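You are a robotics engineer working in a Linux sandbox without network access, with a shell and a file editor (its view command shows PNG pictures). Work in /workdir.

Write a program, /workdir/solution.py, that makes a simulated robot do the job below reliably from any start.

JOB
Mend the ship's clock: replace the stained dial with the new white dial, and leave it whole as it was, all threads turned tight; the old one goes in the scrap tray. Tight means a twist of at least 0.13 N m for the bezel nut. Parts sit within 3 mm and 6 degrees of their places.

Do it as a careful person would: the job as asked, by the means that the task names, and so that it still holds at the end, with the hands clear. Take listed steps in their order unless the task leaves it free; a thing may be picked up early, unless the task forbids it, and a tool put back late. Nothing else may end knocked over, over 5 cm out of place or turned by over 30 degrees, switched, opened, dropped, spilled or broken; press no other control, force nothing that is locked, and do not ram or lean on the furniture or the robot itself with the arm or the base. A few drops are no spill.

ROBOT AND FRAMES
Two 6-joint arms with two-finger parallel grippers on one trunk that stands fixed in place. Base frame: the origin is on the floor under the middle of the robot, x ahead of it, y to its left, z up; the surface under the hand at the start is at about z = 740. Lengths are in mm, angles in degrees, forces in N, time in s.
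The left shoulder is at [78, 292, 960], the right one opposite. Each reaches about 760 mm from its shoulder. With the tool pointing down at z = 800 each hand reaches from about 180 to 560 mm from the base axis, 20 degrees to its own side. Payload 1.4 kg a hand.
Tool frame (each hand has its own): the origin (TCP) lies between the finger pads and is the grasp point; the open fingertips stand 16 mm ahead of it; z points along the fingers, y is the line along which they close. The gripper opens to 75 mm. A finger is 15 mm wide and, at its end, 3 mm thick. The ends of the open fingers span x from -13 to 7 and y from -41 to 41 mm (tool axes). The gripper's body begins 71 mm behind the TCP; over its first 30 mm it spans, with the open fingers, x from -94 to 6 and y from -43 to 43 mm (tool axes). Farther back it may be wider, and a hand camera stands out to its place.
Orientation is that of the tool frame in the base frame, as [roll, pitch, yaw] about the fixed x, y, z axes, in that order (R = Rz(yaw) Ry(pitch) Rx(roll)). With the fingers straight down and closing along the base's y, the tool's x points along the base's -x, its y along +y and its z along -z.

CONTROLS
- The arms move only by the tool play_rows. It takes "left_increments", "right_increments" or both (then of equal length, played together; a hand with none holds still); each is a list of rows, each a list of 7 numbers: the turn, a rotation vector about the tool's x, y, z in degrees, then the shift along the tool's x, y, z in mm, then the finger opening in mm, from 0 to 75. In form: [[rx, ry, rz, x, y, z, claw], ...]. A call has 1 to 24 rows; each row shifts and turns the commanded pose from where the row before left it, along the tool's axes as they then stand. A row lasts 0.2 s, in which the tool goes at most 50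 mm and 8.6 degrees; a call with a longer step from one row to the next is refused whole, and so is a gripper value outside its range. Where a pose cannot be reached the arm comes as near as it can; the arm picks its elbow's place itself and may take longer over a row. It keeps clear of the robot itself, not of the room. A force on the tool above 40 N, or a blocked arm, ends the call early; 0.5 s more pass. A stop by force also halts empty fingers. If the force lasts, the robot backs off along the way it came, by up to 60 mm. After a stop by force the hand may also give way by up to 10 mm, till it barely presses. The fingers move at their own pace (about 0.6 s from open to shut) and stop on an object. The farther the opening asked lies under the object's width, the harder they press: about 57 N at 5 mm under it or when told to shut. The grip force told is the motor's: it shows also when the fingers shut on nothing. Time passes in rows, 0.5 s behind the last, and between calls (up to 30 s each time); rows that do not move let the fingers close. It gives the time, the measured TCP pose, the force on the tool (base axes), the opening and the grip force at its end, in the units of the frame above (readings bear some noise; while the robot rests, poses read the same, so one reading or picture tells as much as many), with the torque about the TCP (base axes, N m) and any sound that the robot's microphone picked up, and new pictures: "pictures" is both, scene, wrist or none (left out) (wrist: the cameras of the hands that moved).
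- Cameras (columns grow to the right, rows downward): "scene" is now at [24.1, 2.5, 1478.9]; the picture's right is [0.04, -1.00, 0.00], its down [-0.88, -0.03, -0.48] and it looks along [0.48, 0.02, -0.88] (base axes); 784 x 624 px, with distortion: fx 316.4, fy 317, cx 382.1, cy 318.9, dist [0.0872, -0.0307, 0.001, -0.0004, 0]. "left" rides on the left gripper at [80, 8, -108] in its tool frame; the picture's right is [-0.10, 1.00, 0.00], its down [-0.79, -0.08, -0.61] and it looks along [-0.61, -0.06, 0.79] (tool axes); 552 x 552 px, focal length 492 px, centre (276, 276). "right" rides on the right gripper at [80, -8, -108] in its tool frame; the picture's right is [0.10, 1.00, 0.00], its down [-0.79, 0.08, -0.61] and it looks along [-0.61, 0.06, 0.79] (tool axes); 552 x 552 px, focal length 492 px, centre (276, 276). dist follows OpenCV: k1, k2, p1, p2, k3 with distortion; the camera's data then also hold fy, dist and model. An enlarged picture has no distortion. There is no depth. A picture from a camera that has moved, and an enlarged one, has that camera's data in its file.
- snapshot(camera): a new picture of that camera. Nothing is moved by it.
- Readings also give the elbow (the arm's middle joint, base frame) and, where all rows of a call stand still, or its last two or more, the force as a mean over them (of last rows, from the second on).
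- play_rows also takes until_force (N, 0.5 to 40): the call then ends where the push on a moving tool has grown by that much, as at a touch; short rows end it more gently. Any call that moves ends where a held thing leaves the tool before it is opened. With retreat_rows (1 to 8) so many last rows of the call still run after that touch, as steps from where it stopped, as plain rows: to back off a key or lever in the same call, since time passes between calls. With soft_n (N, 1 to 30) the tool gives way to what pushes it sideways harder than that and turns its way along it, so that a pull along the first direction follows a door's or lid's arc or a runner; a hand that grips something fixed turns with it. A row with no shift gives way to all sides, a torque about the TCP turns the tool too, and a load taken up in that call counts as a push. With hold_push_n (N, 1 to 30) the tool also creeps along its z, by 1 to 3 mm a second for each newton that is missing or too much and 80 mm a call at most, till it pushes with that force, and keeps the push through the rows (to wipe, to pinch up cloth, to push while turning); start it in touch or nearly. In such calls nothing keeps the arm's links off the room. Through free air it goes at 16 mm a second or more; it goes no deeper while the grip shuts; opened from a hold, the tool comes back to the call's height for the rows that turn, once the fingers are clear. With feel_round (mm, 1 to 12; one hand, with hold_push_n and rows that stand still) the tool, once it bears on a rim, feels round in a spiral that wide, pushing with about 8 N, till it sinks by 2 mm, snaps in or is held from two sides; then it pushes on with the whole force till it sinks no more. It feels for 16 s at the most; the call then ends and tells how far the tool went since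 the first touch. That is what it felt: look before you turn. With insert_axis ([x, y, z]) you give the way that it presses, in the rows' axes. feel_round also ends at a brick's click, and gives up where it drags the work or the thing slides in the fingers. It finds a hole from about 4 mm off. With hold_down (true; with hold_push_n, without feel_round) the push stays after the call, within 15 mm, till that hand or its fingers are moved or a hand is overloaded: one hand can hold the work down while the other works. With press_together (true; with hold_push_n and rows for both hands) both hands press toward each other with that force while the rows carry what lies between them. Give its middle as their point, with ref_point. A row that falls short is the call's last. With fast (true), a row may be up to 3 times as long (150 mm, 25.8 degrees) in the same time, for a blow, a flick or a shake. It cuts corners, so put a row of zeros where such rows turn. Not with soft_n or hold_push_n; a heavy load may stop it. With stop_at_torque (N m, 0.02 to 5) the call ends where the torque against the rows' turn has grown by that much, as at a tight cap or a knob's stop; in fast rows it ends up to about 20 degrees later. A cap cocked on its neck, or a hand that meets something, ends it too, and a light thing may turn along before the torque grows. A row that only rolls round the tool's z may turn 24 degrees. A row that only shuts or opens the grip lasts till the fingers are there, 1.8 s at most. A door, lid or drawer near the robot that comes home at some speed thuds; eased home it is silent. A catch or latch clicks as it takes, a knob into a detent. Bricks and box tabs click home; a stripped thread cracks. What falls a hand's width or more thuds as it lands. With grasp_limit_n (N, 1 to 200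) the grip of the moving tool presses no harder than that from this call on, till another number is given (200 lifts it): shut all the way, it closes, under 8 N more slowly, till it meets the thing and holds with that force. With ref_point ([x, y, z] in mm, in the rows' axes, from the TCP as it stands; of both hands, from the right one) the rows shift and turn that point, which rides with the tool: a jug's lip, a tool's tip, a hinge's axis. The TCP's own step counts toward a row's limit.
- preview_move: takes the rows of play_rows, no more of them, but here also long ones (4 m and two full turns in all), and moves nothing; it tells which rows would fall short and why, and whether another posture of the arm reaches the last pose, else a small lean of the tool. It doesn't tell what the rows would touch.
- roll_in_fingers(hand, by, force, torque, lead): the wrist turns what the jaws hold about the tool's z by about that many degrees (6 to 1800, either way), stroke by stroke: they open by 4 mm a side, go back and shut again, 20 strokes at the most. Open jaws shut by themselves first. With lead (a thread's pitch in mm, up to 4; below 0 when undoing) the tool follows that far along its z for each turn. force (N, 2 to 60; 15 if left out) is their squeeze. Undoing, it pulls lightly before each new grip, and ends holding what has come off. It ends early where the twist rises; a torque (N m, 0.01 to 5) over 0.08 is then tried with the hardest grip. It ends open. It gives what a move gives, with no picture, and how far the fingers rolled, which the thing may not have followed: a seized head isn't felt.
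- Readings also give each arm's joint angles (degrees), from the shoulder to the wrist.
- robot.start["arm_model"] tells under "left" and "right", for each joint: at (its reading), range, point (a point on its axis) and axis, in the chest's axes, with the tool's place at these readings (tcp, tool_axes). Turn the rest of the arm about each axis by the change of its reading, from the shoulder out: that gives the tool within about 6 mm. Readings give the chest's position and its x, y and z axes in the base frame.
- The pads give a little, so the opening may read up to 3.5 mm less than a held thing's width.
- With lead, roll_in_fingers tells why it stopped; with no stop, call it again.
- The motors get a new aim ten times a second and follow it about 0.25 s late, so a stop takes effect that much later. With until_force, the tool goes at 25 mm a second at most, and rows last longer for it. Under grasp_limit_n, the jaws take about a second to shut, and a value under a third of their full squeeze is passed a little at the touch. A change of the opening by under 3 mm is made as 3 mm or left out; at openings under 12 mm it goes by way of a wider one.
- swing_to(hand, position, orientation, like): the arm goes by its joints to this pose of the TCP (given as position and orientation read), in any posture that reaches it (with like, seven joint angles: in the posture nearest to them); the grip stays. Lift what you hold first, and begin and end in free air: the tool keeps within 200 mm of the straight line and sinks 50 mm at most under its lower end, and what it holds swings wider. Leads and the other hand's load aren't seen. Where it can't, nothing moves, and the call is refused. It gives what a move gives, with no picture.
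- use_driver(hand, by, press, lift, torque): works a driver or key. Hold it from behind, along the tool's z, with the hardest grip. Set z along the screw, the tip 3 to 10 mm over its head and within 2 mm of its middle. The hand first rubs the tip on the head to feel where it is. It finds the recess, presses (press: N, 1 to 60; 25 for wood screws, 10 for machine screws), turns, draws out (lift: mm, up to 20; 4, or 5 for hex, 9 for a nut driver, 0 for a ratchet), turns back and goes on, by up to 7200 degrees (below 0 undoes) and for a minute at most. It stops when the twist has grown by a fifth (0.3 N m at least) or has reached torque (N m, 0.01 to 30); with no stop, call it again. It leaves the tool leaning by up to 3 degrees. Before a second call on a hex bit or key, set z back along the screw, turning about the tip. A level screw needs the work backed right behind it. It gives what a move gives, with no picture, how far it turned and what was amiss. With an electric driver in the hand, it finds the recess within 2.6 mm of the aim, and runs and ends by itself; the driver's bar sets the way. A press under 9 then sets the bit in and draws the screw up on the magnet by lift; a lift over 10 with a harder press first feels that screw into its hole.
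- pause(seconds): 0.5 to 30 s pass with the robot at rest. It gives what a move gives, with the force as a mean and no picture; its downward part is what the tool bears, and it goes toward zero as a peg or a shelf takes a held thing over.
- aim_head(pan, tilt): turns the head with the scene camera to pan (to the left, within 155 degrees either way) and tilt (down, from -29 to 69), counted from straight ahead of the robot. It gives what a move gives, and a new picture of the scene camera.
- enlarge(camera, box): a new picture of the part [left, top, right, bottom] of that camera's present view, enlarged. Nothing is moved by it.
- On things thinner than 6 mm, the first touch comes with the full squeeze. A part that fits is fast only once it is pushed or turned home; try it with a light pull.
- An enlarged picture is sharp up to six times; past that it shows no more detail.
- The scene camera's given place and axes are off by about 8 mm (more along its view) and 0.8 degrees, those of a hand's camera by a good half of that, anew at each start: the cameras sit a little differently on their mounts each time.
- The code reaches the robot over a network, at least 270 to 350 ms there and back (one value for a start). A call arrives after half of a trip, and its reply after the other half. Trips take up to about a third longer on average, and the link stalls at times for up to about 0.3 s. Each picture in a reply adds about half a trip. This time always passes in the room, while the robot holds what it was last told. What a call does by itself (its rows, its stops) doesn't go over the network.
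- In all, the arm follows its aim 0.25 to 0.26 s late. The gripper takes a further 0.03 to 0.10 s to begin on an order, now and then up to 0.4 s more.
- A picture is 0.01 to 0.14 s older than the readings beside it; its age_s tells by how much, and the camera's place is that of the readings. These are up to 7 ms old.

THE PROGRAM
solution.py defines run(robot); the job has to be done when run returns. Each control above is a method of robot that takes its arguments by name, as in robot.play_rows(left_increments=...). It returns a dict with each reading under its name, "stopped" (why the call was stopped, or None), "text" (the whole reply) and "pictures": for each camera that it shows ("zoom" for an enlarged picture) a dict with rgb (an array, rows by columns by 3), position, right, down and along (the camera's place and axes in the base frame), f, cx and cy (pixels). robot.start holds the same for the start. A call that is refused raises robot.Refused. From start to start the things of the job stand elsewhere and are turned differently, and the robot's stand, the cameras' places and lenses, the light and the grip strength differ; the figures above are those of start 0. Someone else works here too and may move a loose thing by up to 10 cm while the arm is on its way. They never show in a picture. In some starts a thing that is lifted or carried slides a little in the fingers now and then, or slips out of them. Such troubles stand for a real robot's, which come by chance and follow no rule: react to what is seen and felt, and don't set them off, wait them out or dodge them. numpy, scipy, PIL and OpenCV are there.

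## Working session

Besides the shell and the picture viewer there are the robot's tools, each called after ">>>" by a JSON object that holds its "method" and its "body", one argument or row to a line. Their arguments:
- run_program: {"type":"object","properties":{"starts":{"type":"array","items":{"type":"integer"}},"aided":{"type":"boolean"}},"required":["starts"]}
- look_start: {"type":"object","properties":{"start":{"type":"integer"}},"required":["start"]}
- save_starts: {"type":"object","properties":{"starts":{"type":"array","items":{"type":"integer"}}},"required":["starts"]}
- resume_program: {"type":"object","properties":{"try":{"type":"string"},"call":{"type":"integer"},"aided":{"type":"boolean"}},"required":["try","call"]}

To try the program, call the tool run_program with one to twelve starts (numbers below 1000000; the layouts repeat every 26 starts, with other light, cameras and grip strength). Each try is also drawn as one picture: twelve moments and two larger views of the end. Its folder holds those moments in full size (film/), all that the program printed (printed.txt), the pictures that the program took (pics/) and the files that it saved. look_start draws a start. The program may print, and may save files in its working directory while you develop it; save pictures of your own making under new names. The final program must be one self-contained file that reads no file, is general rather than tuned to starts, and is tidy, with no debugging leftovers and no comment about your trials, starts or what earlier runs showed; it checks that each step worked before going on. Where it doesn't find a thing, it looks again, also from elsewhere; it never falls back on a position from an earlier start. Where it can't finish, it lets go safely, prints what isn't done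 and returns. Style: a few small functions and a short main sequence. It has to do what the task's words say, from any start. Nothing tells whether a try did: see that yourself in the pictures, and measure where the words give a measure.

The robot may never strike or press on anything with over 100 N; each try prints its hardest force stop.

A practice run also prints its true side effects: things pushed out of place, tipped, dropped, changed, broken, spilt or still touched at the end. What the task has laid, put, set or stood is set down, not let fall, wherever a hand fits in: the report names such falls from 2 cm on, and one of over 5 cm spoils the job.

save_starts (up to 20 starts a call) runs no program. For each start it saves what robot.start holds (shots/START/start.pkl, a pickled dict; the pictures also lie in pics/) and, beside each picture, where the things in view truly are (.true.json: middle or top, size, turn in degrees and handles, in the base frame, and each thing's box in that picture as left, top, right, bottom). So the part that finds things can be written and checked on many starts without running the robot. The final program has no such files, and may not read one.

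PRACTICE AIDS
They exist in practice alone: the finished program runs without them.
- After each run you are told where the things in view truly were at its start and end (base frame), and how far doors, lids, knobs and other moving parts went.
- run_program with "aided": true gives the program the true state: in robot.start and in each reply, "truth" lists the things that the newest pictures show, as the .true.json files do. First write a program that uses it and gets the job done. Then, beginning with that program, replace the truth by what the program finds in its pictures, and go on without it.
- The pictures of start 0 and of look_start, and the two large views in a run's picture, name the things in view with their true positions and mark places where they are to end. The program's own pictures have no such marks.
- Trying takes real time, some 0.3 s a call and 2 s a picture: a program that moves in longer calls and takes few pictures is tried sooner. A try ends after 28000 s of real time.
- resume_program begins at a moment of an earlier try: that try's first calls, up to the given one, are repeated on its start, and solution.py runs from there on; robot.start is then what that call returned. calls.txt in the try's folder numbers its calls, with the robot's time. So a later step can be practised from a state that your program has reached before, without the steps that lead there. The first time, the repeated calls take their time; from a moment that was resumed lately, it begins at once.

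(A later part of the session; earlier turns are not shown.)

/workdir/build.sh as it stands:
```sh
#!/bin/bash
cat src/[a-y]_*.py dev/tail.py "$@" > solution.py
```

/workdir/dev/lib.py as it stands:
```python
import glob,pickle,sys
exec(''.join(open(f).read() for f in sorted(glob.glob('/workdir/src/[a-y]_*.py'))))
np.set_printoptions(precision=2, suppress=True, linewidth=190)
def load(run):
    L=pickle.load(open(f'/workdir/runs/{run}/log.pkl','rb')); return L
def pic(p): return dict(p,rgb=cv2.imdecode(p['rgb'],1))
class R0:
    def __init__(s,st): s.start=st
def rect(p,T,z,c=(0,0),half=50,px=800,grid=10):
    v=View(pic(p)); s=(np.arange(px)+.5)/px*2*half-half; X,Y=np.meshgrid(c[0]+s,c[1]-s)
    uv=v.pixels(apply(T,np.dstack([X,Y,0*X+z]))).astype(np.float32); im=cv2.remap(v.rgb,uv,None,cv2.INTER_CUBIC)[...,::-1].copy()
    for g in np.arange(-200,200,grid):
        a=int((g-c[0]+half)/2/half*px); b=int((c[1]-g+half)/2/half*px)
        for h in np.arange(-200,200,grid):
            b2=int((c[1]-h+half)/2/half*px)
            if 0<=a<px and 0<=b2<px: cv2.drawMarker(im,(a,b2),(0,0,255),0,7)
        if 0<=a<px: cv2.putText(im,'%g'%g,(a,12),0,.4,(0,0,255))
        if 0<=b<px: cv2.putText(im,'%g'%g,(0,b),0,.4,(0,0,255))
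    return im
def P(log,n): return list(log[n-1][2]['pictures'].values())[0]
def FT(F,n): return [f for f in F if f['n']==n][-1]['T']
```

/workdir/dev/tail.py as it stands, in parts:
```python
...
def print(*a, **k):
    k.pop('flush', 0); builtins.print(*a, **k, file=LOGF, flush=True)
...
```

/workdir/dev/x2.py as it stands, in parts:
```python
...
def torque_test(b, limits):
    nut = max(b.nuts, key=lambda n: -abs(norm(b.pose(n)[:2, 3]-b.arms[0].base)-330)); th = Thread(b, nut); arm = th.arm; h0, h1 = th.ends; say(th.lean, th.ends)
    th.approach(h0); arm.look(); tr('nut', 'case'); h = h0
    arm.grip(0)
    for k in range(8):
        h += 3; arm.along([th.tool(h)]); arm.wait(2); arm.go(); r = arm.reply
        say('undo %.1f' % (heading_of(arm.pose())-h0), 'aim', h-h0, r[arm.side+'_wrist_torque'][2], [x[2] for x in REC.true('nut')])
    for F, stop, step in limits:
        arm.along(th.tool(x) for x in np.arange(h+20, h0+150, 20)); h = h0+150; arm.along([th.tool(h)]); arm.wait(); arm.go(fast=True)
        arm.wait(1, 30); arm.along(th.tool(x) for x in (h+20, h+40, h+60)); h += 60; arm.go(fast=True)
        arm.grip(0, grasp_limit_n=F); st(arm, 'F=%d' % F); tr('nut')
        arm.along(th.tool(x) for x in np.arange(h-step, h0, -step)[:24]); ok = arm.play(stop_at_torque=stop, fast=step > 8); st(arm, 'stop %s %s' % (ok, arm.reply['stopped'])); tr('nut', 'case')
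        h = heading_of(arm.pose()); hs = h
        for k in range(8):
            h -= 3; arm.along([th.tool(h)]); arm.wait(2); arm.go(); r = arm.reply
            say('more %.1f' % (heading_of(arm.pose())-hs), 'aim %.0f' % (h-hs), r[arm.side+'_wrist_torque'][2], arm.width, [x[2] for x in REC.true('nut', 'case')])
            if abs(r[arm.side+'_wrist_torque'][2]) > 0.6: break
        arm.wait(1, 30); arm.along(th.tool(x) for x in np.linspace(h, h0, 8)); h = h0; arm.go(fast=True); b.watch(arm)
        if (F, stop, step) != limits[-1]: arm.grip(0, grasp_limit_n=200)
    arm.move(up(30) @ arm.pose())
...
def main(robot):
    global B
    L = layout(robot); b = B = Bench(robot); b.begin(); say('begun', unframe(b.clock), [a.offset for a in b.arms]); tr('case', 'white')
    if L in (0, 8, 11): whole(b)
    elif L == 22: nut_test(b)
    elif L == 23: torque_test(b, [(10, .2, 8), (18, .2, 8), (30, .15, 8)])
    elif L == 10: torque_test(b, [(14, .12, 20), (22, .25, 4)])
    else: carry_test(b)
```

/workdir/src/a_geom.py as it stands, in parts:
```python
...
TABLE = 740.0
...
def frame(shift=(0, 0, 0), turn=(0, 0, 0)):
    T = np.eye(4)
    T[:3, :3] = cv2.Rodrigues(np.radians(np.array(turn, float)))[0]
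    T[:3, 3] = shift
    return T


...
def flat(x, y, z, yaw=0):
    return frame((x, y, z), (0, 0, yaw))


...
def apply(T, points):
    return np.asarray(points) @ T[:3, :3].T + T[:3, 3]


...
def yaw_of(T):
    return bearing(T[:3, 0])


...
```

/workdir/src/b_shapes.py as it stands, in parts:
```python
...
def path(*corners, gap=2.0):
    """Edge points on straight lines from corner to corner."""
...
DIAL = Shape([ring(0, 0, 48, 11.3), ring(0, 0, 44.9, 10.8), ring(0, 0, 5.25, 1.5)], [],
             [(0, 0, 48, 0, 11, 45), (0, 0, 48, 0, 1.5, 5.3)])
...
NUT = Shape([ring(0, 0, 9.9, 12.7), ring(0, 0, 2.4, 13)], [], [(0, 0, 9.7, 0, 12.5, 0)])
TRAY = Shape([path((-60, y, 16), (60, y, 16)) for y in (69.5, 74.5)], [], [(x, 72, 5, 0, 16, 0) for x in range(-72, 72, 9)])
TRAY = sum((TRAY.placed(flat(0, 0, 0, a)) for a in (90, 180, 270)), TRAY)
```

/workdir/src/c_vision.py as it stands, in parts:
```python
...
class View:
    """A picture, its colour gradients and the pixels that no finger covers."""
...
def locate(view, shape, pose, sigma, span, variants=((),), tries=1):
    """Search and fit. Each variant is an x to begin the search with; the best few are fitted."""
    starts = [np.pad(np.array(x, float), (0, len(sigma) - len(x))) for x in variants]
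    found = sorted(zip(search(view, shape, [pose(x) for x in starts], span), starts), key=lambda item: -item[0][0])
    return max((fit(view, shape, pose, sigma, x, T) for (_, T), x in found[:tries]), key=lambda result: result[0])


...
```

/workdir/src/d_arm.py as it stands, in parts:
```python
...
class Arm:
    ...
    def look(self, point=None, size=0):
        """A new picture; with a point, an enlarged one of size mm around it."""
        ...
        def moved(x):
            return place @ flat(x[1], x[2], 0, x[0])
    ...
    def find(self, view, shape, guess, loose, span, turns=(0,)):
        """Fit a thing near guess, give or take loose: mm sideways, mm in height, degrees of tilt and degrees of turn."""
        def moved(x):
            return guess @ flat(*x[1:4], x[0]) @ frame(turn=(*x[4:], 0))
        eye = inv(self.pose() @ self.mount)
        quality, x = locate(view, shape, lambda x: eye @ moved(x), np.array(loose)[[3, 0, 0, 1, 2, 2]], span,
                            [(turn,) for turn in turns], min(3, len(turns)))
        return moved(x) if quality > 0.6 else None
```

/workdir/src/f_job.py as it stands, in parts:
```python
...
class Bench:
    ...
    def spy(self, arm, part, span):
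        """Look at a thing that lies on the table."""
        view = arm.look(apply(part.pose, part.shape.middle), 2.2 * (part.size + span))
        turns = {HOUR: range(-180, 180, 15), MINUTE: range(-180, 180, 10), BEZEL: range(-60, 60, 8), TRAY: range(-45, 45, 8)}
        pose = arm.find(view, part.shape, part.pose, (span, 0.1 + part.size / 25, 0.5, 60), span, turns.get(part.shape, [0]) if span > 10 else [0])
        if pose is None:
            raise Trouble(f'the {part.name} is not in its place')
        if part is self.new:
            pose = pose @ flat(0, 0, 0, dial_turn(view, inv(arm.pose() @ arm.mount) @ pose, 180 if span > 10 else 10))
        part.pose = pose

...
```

```bash
cd /workdir && cut -c1-200 runs/015_start23/log.txt | sed 's/aim-read.* T / T /' | head -80; grep -v "^  File\|^    [a-z~]" runs/015_start4/log.txt | cut -c1-220 | sed 's/aim-read.* w / w /' | head -60
```

```text
      fit@4 q=0.88 n=1389 [238.31 -15.77   2.32]
      fit@6 q=0.99 n=106 [ 3.35  0.78 -2.37 -0.04  0.16  0.09]
      fit@7 q=0.85 n=1226 [-0.38 -5.27 -0.1   1.79  0.16  0.06  0.9   3.26 -0.1 ]
      fit@10 q=0.97 n=104 [-4.63  1.44 -5.43  0.15 -0.12 -0.04]
      fit@11 q=0.89 n=1238 [-0.02 -0.05  0.    0.51 -0.94  1.8  -0.35  0.65 -1.06]
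      fit@13 q=0.67 n=488 [ 0.41 -7.61  3.76]
      fit@13 q=0.76 n=259 [ 0.48 -5.2  -2.92]
[13 27s 82r] begun [ 341.23   32.69  740.     -0.     -0.   -122.1 ] [array([ 1.79,  0.16,  0.06,  0.9 ,  3.26, -0.1 ]), array([ 0.51, -0.94,  1.8 , -0.35,  0.65, -1.06])]
[13 27s 82r] [('clock case', [353, 31, 783], -122, 0), ('white dial', [440, 262, 745], 176, 0)]
[13 27s 82r] 0 (np.float64(-158.137376848182), np.float64(65.86262315181803))
      fit@15 q=0.83 n=450 [-0.03 -0.02 -0.01  0.06  0.07 -0.02  0.03  0.01  0.02]
      fit@17 q=0.80 n=423 [-0.01 -0.02 -0.03  0.07  0.05 -0.08  0.05 -0.   -0.03]
[19 41s 116r] approach bezel nut tip [281.93  70.68  80.81] head -158.1 z [0.59 0.32]  T [-0.01, 0.03, -0.04] w 30.1 0.1
[20 41s 119r] [('clock case', [353, 31, 783], -122, 0), ('minute hand', [347, 18, 800], -122, 0), ('bezel nut', [346, -37, 822], -122, 0), ('bezel nut', [411, 67, 822], -122, 0), ('bezel nut', [288, 7
[22 45s 141r] undo 2.6 aim 3.0 -0.04 [-122, -122, -122, -120]
[23 46s 155r] undo 5.4 aim 6.0 -0.07 [-122, -122, -122, -117]
[24 48s 168r] undo 8.3 aim 9.0 -0.11 [-122, -122, -122, -114]
[25 49s 182r] undo 11.5 aim 12.0 -0.08 [-122, -122, -122, -111]
[26 50s 196r] undo 14.7 aim 15.0 -0.04 [-122, -122, -122, -108]
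[27 52s 210r] undo 17.9 aim 18.0 -0.02 [-122, -122, -122, -105]
[28 53s 225r] undo 21.0 aim 21.0 -0.02 [-122, -122, -122, -101]
[29 55s 239r] undo 24.0 aim 24.0 -0.04 [-122, -122, -122, -98]
[32 61s 286r] F=10 tip [280.51  70.53  77.84] head 52.0 z [-0.1   0.05]  T [0.02, -0.03, -0.03] w 19.1 11.8
[32 61s 286r] [('minute hand', [347, 18, 800], -122, 0), ('bezel nut', [346, -37, 822], -122, 0), ('bezel nut', [411, 67, 822], -122, 0), ('bezel nut', [288, 72, 823], 28, 0)]
[33 69s 358r] stop True None tip [280.89  70.49  78.84] head -138.7 z [-0.67 -0.66]  T [0.03, 0.15, 0.05] w 19.4 13.2
[33 69s 358r] [('clock case', [353, 31, 783], -122, 0), ('minute hand', [347, 18, 800], -122, 0), ('bezel nut', [346, -37, 822], -122, 0), ('bezel nut', [411, 67, 822], -122, 0), ('bezel nut', [288, 7
[34 70s 370r] more -1.4 aim -3 0.07 19.4 [-122, -122, -122, -122, -124]
[35 72s 380r] more -4.6 aim -6 0.08 19.4 [-122, -122, -122, -122, -124]
[36 73s 392r] more -7.8 aim -9 0.14 19.4 [-122, -122, -122, -122, -124]
[37 75s 405r] more -11.0 aim -12 0.06 19.1 [-122, -122, -122, -122, -124]
[38 76s 417r] more -14.1 aim -15 0.08 19.1 [-122, -122, -122, -122, -124]
[39 78s 429r] more -17.3 aim -18 -0.01 18.9 [-122, -122, -122, -122, -124]
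[40 79s 442r] more -19.9 aim -21 0.04 18.7 [-122, -122, -122, -122, -124]
[41 80s 456r] more -22.9 aim -24 0.12 18.7 [-122, -122, -122, -122, -124]
      fit@43 q=0.80 n=455 [ 0.01  0.03 -0.03 -0.18  0.03 -0.03  0.01  0.15 -0.  ]
[47 92s 530r] F=18 tip [280.9   70.44  77.49] head 52.1 z [-0.33  0.41]  T [-0.09, -0.05, 0.01] w 19.1 15.3
[47 92s 530r] [('minute hand', [347, 18, 800], -122, 0), ('bezel nut', [346, -37, 822], -122, 0), ('bezel nut', [411, 67, 822], -122, 0), ('bezel nut', [288, 72, 823], 26, 0)]
[48 99s 587r] stop True None tip [280.66  70.42  79.37] head -138.4 z [ 0.05 -0.48]  T [0.0, 0.07, 0.2] w 18.9 14.5
[48 99s 587r] [('clock case', [353, 31, 783], -122, 0), ('minute hand', [347, 18, 800], -122, 0), ('bezel nut', [346, -37, 822], -122, 0), ('bezel nut', [411, 67, 822], -122, 0), ('bezel nut', [288, 7
[49 100s 599r] more -1.4 aim -3 0.1 18.9 [-122, -122, -122, -122, -133]
[50 102s 609r] more -4.6 aim -6 0.13 19.1 [-122, -122, -122, -122, -133]
[51 103s 619r] more -7.9 aim -9 0.11 19.1 [-122, -122, -122, -122, -133]
[52 105s 629r] more -10.4 aim -12 0.12 19.1 [-122, -122, -122, -122, -133]
[53 106s 641r] more -14.0 aim -15 0.12 19.1 [-122, -122, -122, -122, -133]
[54 108s 651r] more -17.2 aim -18 0.07 19.1 [-122, -122, -122, -122, -133]
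[55 109s 663r] more -20.4 aim -21 0.02 19.1 [-122, -122, -122, -122, -133]
[56 110s 673r] more -23.3 aim -24 0.03 18.9 [-122, -122, -122, -122, -133]
      fit@58 q=0.77 n=439 [-0.02  0.01 -0.03 -0.12 -0.03 -0.12 -0.01  0.03  0.03]
[62 122s 735r] F=30 tip [281.84  69.74  78.51] head 51.9 z [0.04 0.16]  T [0.05, 0.06, 0.02] w 18.5 29.2
[62 122s 735r] [('minute hand', [347, 18, 800], -122, 0), ('bezel nut', [346, -37, 822], -122, 0), ('bezel nut', [411, 67, 822], -122, 0), ('bezel nut', [288, 72, 823], 17, 0)]
   [63 play_rows] stopped in row 20 (left hand): the torque grew by the amount asked; the commanded pose is now the measured one
[63 128s 790r] stop False stopped in row 20 (left hand): the torque grew by the amount asked; the commanded pose is now the measured one tip [281.69  71.11  79.56] head -96.4 z [-0.08 -0.49] aim-read 
[63 128s 790r] [('clock case', [353, 31, 783], -122, 0), ('minute hand', [347, 18, 800], -122, 0), ('bezel nut', [346, -37, 822], -122, 0), ('bezel nut', [411, 67, 822], -122, 0), ('bezel nut', [288, 
[64 129s 802r] more -1.0 aim -3 0.12 18.5 [-122, -122, -122, -122, -132]
[65 131s 814r] more -3.7 aim -6 0.18 18.5 [-122, -122, -122, -122, -133]
[66 132s 825r] more -6.5 aim -9 0.18 18.5 [-122, -122, -122, -122, -135]
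[67 134s 835r] more -9.5 aim -12 0.22 18.5 [-122, -122, -122, -122, -137]
[68 135s 848r] more -12.4 aim -15 0.23 18.7 [-122, -122, -122, -122, -139]
[69 136s 860r] more -15.5 aim -18 0.15 18.7 [-122, -122, -122, -122, -140]
[70 138s 870r] more -18.7 aim -21 0.22 18.9 [-122, -122, -122, -122, -140]
[71 139s 880r] more -21.5 aim -24 0.18 18.9 [-122, -122, -122, -122, -140]
      fit@73 q=0.76 n=417 [-0.01 -0.04  0.01  0.24  0.09  0.06  0.1  -0.12 -0.04]
[74 144s 898r] end
      fit@4 q=0.87 n=1401 [229.89 -15.24   4.02]
      fit@6 q=0.97 n=108 [-0.73  3.56 -2.97 -0.26  0.09  0.  ]
      fit@7 q=0.86 n=1262 [ 0.72  0.54  3.37  0.74  0.07 -0.36 -1.11  1.15  0.5 ]
      fit@10 q=0.99 n=108 [ 2.44 -2.72 -0.73  0.    0.05  0.16]
      fit@11 q=0.90 n=1215 [-0.02 -0.01  0.05  1.17 -0.96  1.22 -2.79  1.02  0.75]
      fit@13 q=0.64 n=488 [ -0.44 -11.63   6.44]
      fit@13 q=0.83 n=259 [-1.46 -5.42 -2.22]
[13 28s 89r] begun [ 324.82   -4.81  740.     -0.     -0.   -129.41] [array([ 1.17, -0.96,  1.22, -2.79,  1.02,  0.75]), array([ 0.74,  0.07, -0.36, -1.11,  1.15,  0.5 ])]
[13 28s 89r] [('clock case', [324, -9, 783], -130, 0), ('white dial', [431, 179, 745], -179, 0)]
      fit@15 q=0.83 n=259 [-0.08 -1.05 -4.47 -3.11  0.14  0.16]
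[15 32s 100r] spy white dial tip [395.95 196.83 141.57] head -17.3 z [ 9.25 -3.15]  w 75.0 0.0
[15 32s 100r] [('white dial', [431, 179, 745], -179, 0)]
[15 32s 100r] [ 436.12  178.47  736.89   -0.24    0.22 -178.74]
      fit@17 q=0.74 n=232 [ 0.24 -1.02  2.85  1.41 -0.25  0.05]
[17 35s 111r] spy white dial tip [444.13 223.42  44.53] head -8.9 z [0.28 0.1 ]  w 13.6 0.1
      fit@19 q=0.75 n=169 [-0.15 -0.04  0.34  0.75 -0.17 -0.08]
[19 38s 119r] spy white dial tip [442.42 222.85  14.53] head -9.0 z [-0.36 -0.08]  w 13.6 0.0
[22 44s 133r] take white dial held[0.45 0.42] h=-44.9 tip [445.94 219.91   3.91] head -8.3 z [ 0.16 -0.71]  w 2.8 60.5
      fit@24 q=0.75 n=135 [ 0.   -4.31  0.98  0.91  1.94 -0.11]
[24 46s 146r] lift white dial held[-1.41  0.14] h=-14.3 tip [444.29 220.56  33.72] head -8.3 z [-0.22 -0.55]  w 2.8 60.2
      fit@26 q=0.76 n=132 [-0.    0.09 -0.1   0.2  -0.02 -0.23]
[30 58s 189r] release white dial
      fit@31 q=0.69 n=184 [ 0.45  0.32 -0.27 -0.1  -0.08 -0.12]
[31 58s 193r] spy white dial tip [347.32 200.03  20.2 ] head -32.3 z [0.73 0.61]  w 13.8 0.0
[31 58s 193r] [('white dial', [320, 160, 745], 161, 0)]
[31 58s 193r] [324.81 159.25 737.62   0.03  -0.31 161.73]
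      fit@34 q=0.62 n=401 [ 1.17  2.86 -1.8  -0.49 -0.19 -0.33]
[34 66s 211r] spy scrap tray tip [ 440.47 -235.98  141.74] head 9.4 z [9.89 1.77]  w 75.0 0.1
[34 66s 211r] [('scrap tray', [480, -232, 748], -90, 0)]
[34 66s 211r] [ 482.75 -230.79  739.51   -0.19   -0.33    0.73]
      fit@37 q=0.83 n=259 [ 0.13  0.43 -3.48 -2.16 -0.   -0.13]
[37 72s 229r] spy white dial tip [291.8  176.78 141.77] head -28.0 z [ 8.97 -5.19]  w 74.8 0.1
[37 72s 229r] [('white dial', [320, 160, 745], 161, 0)]
[37 72s 229r] [325.49 162.7  735.47   0.21  -0.34 161.85]
      fit@39 q=0.81 n=216 [-0.26  0.06  3.12  3.14 -0.07 -0.09]
[39 76s 238r] spy white dial tip [341.59 206.71  40.53] head -18.3 z [ 0.22 -0.03]  w 14.0 0.1
      fit@41 q=0.73 n=176 [-0.91 -0.26 -0.13 -0.24  0.1  -0.1 ]
[41 78s 246r] spy white dial tip [338.97 205.05  16.41] head -18.2 z [-0.47 -0.53]  w 14.0 0.1
[44 84s 264r] take white dial held[0.08 0.43] h=-45.6 tip [338.15 203.55   1.23] head -18.2 z [-1.01 -0.88]  w 3.0 60.2
      fit@46 q=0.74 n=129 [-0.   -1.66  0.15  0.76  1.84  0.24]
[46 87s 280r] lift white dial held[-1.84  0.08] h=-14.9 tip [336.85 204.07  31.19] head -18.2 z [-1.39 -0.74]  w 3.0 60.1
      fit@48 q=0.76 n=132 [-0.    0.12 -0.11  0.3   0.   -0.15]
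[52 99s 331r] release white dial
      fit@53 q=0.72 n=184 [ 1.24  0.6   0.46 -0.04 -0.12 -0.17]
[53 99s 333r] spy white dial tip [338.21 200.61  18.82] head -30.3 z [-0.53  0.82]  w 14.0 0.0
[53 99s 333r] [('white dial', [314, 159, 745], 151, 0)]
[53 99s 333r] [318.76 158.08 737.84   0.13  -0.22 151.03]
      fit@56 q=0.58 n=407 [ 0.75  0.89 -0.41 -1.17 -0.08 -0.58]
Traceback (most recent call last):
<run_path>.Trouble: the scrap tray is not in its place

[56 106s 353r] end
```

```bash
cd /workdir && grep -E "undo|more|stop|F=" runs/015_start10/log.txt | sed 's/tip .*head/head/; s/aim-read.* T / T /' | cut -c1-130 | tail -22; grep -hiE "tight|T \[" runs/010_start23/printed.txt runs/008_start22/printed.txt| sed 's/tip .*head/head/; s/aim-read.* T / T /' | cut -c1-150 | tail -24; python3 ov.py 015_start4 3 480 34 56 53 26 41 13; cp tmp/a.png tmp/b.png;  python3 ov.py 015_start21 2 480 13 17 15
```

```text
[29 55s 251r] undo 23.0 aim 24.0 -0.05 [-91, -91, -91, -67, -90]
[32 62s 323r] F=14 head 53.6 z [-1.77 -1.33]  T [-0.14, -0.02, -0.03] w 19.1 13.6
   [33 play_rows] stopped in row 8 (left hand): the torque grew by the amount asked; the commanded pose is now the measured one
[33 65s 363r] stop False stopped in row 8 (left hand): the torque grew by the amount asked; the commanded pose is now the measured
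[34 66s 378r] more -1.3 aim -3 0.06 18.5 [-91, -91, -91, -91, -79, -90]
[35 68s 390r] more -4.4 aim -6 0.06 18.5 [-91, -91, -91, -91, -81, -90]
[36 70s 403r] more -7.4 aim -9 0.08 18.5 [-91, -91, -91, -91, -83, -90]
[37 71s 416r] more -10.0 aim -12 0.08 18.7 [-91, -91, -91, -91, -85, -90]
[38 72s 428r] more -13.2 aim -15 0.08 18.7 [-91, -91, -91, -91, -86, -90]
[39 74s 441r] more -16.0 aim -18 0.07 18.9 [-91, -91, -91, -91, -87, -90]
[40 75s 456r] more -19.5 aim -21 0.09 18.7 [-91, -91, -91, -91, -87, -90]
[41 77s 469r] more -22.6 aim -24 0.06 18.3 [-91, -91, -91, -91, -87, -90]
[47 88s 558r] F=22 head 54.0 z [-0.54  0.35]  T [0.15, 0.05, -0.01] w 18.9 19.5
[48 94s 611r] stop True None head -40.8 z [-0.2  -0.47]  T [-0.04, -0.01, 0.03] w 18.7 18.3
[49 96s 626r] more -2.0 aim -3 0.05 18.7 [-91, -91, -91, -91, -37, -90]
[50 97s 639r] more -5.1 aim -6 0.0 18.7 [-91, -91, -91, -91, -40, -90]
[51 98s 652r] more -8.1 aim -9 0.04 18.7 [-91, -91, -91, -91, -43, -90]
[52 100s 664r] more -11.0 aim -12 0.06 18.7 [-91, -91, -91, -91, -46, -90]
[53 101s 677r] more -14.0 aim -15 0.04 18.7 [-91, -91, -91, -91, -50, -90]
[54 103s 689r] more -17.0 aim -18 0.06 18.7 [-91, -91, -91, -91, -53, -90]
[55 104s 700r] more -19.9 aim -21 0.02 18.7 [-91, -91, -91, -91, -56, -90]
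[56 106s 712r] more -22.9 aim -24 0.06 18.7 [-91, -91, -91, -91, -59, -90]
[7 9s] hover head -42.6 z [0.33 0.01]  T [0.02, 0.02, 0.01] w 32.1 0.1
[8 9s]  head -42.4 z [0.16 0.05]  T [0.02, 0.02, 0.01] w 32.1 0.1
[9 11s] down head -42.7 z [ 0.45 -0.21]  T [-0.01, 0.02, 0.01] w 32.1 0.1
[10 11s]  head -42.6 z [ 0.48 -0.22]  T [-0.01, 0.02, 0.01] w 32.1 0.1
[11 78s] rolled head 79.5 z [-1.23  0.45]  T [0.03, -0.01, 0.04] w 74.6 0.1
[13 155s] rolled head 80.5 z [-1.92  0.53]  T [-0.01, 0.02, 0.03] w 0.0 34.1
```

View /workdir/tmp/b.png

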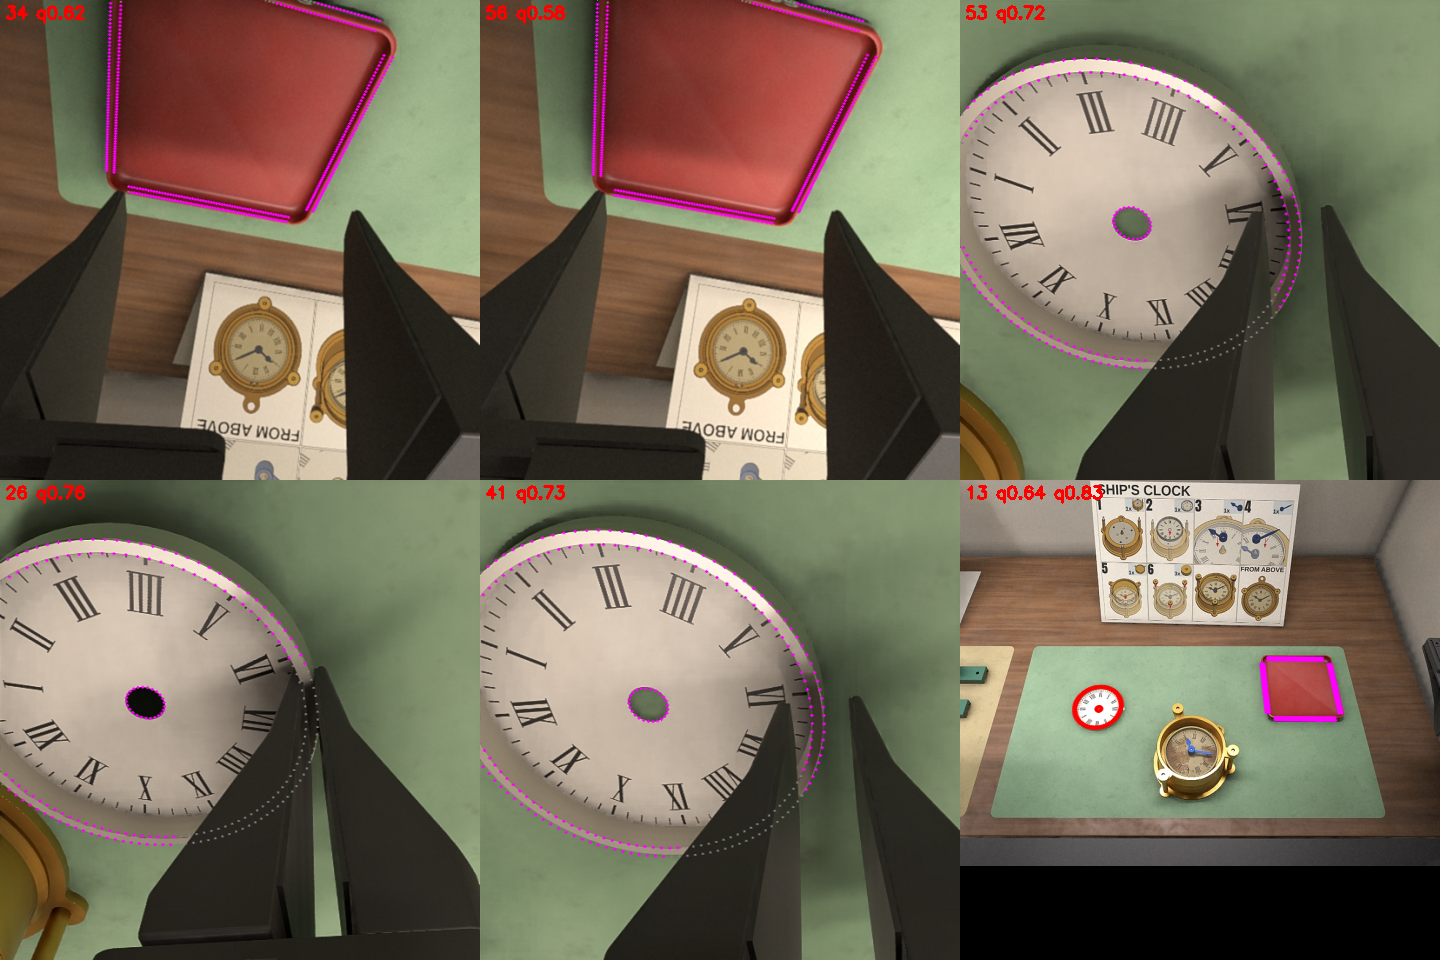

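View /workdir/tmp/a.png

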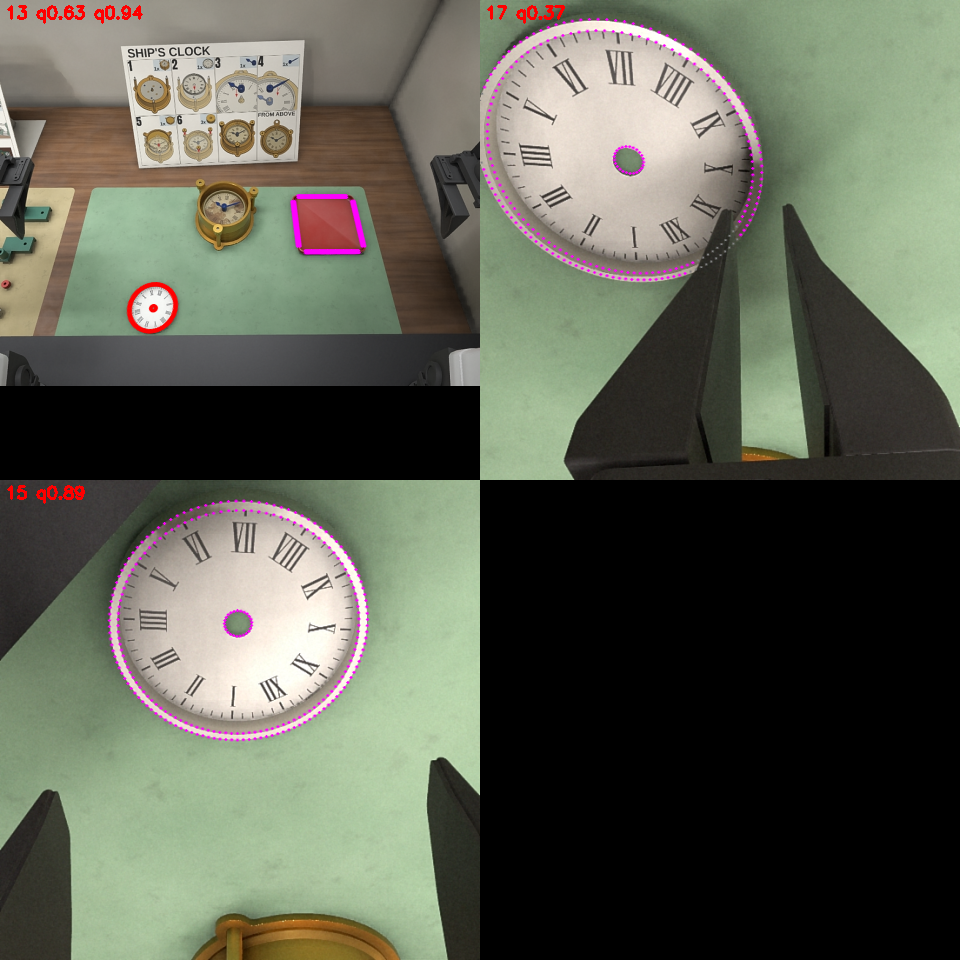

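```bash
cd /workdir && python3 - <<'E'
s=open('src/d_arm.py').read()
old=s[s.index("        quality, x = locate(view, shape, lambda x: eye @ moved(x)"):]
new='''        quality, x = locate(view, shape, lambda x: eye @ moved(x), np.array(loose)[[3, 0, 0, 1, 2, 2]], span,
                            [(turn, 0, 0, z) for turn in turns for z in ((0, -4, 4) if len(turns) == 1 else (0,))], 3)
        return moved(x) if quality > 0.55 else None


'''
s=s.replace(old,new); open('src/d_arm.py','w').write(s)
s=open('src/b_shapes.py').read()
s=s.replace("[path((-60, y, 16), (60, y, 16)) for y in (69.5, 74.5)]","[path((-60, 74.5, 16), (60, 74.5, 16))]")
open('src/b_shapes.py','w').write(s)
E
cat > dev/refit.py <<'E'
# refit: helpers to redo a fit on a logged picture
exec(open('dev/lib.py').read())
def view_of(L,n):
    st,log,F=L; v=View(pic(P(log,n))); f=[f for f in F if f['n']==n][-1]; v.free=cv2.imdecode(f['free'],0); return v,f
def refind(L,n,shape,variants,tries=3,sigma=None,span=None):
    v,f=view_of(L,n); T0=f['T0']
    pose=lambda x: T0@flat(*x[1:4],x[0])@frame(turn=(*x[4:],0))
    return locate(v,shape,pose,f['sigma'] if sigma is None else sigma,span or f['span'],variants,tries)
E
cat > tmp/v.py <<'E'
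exec(open('dev/refit.py').read())
L=load('015_start21')
for z in (0,-4,4,-8,8): print(z,refind(L,17,DIAL,[(0,0,0,z)]))
L=load('015_start4')
for n in (34,56): print(refind(L,n,TRAY,[(0,0,0,0)]))
for r in ('015_start1','015_start3'):
    L=load(r); print([(f['n'],round(f['q'],2)) for f in L[2]]); print(refind(L,34,TRAY,[(0,0,0,0)]))
E
python3 tmp/v.py; grep -E "take|lift" runs/015_start[13]/log.txt | cut -c1-150
```

```text
0 (0.36651423384257287, array([-4.78,  0.35, -2.95,  0.36, -0.08,  0.05]))
-4 (0.40917547053358444, array([ 0.42,  2.36, -0.08, -1.62, -0.15,  0.01]))
4 (0.7228162231520606, array([-0.16, -0.11, -3.24,  3.08, -0.04, -0.07]))
-8 (0.5628455680815367, array([-0.55,  4.58,  0.1 , -7.25, -0.14,  0.15]))
8 (0.7223299440807734, array([ 0.45, -0.11, -3.24,  3.1 , -0.03, -0.06]))
(0.8705071024958605, array([ 1.33,  2.53, -1.66, -0.21, -0.16, -0.46]))
(0.9352165240828092, array([ 0.08,  1.04, -0.11, -0.27, -0.14,  0.62]))
[(4, 0.93), (6, 0.97), (7, 0.86), (10, 0.99), (11, 0.89), (13, 0.67), (13, 0.68), (15, 0.82), (17, 0.76), (19, 0.84), (24, 0.76), (26, 0.76), (31, 0.85), (34, 0.45)]
(0.9893601783488594, array([-0.84, -4.8 , -1.36, -3.37, -0.05,  0.62]))
[(4, 0.8), (6, 0.96), (7, 0.84), (10, 0.99), (11, 0.85), (13, 0.62), (13, 0.89), (15, 0.89), (17, 0.78), (19, 0.82), (24, 0.73), (26, 0.74), (31, 0.8), (34, 0.42)]
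(0.9006383144876284, array([ -0.15,   2.21, -10.98,  -0.4 ,  -0.16,   0.12]))
runs/015_start1/log.txt:[22 44s 134r] take white dial held[0.28 0.31] h=-44.8 tip [493.21 240.77   2.64] head -6.9 z [-0.05  0.52] aim-read [-0.71 -0.
runs/015_start1/log.txt:[24 46s 147r] lift white dial held[1.14 0.68] h=-16.8 tip [490.47 241.21  29.99] head -7.0 z [-0.74  0.62] aim-read [ 2.53 -0.
runs/015_start3/log.txt:[22 44s 137r] take white dial held[ 0.54 -0.24] h=-44.1 tip [388.92 196.85   4.24] head -18.1 z [0.16 0.83] aim-read [ 0.06 -0
runs/015_start3/log.txt:[24 47s 152r] lift white dial held[ 1.16 -1.01] h=-14.1 tip [388.38 197.1   33.82] head -18.1 z [-0.32  0.99] aim-read [ 0.4  
```

```bash
cd /workdir && python3 - <<'E'
s=open('src/f_job.py').read()
s=s.replace('''        view = arm.look(apply(part.pose, part.shape.middle), 2.2 * (part.size + span))
''','''        guess = flat(*part.pose[:2, 3], TABLE, yaw_of(part.pose))
        view = arm.look(apply(guess, part.shape.middle), 2.2 * (part.size + span))
''')
s=s.replace("pose = arm.find(view, part.shape, part.pose, (span, 0.1 + part.size / 25, 0.5, 60)","pose = arm.find(view, part.shape, guess, (span, 2, 0.5, 60)")
open('src/f_job.py','w').write(s)
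s=open('dev/x2.py').read()
s=s.replace("torque_test(b, [(10, .2, 8), (18, .2, 8), (30, .15, 8)])","torque_test(b, [(200, .22, 6)])")
s=s.replace("elif L == 10: torque_test(b, [(14, .12, 20), (22, .25, 4)])","elif L == 10: torque_test(b, [(200, .15, 8)])")
s=s.replace('''    for k in range(8):
        h += 3''','''    for k in range(1):
        h += 3''')
s=s.replace('''        for k in range(8):
            h -= 3;''','''        for k in range(14):
            h -= 4;''')
s=s.replace("h = h0+150; arm.along","h = h0+60; arm.along").replace("np.arange(h+20, h0+150, 20)","np.arange(h+20, h0+60, 20)").replace("(h+20, h+40, h+60)); h += 60","h+np.arange(20, 141, 20)); h += 140")
open('dev/x2.py','w').write(s)
E
./build.sh dev/x0.py dev/x2.py
```

```text
(no output)
```

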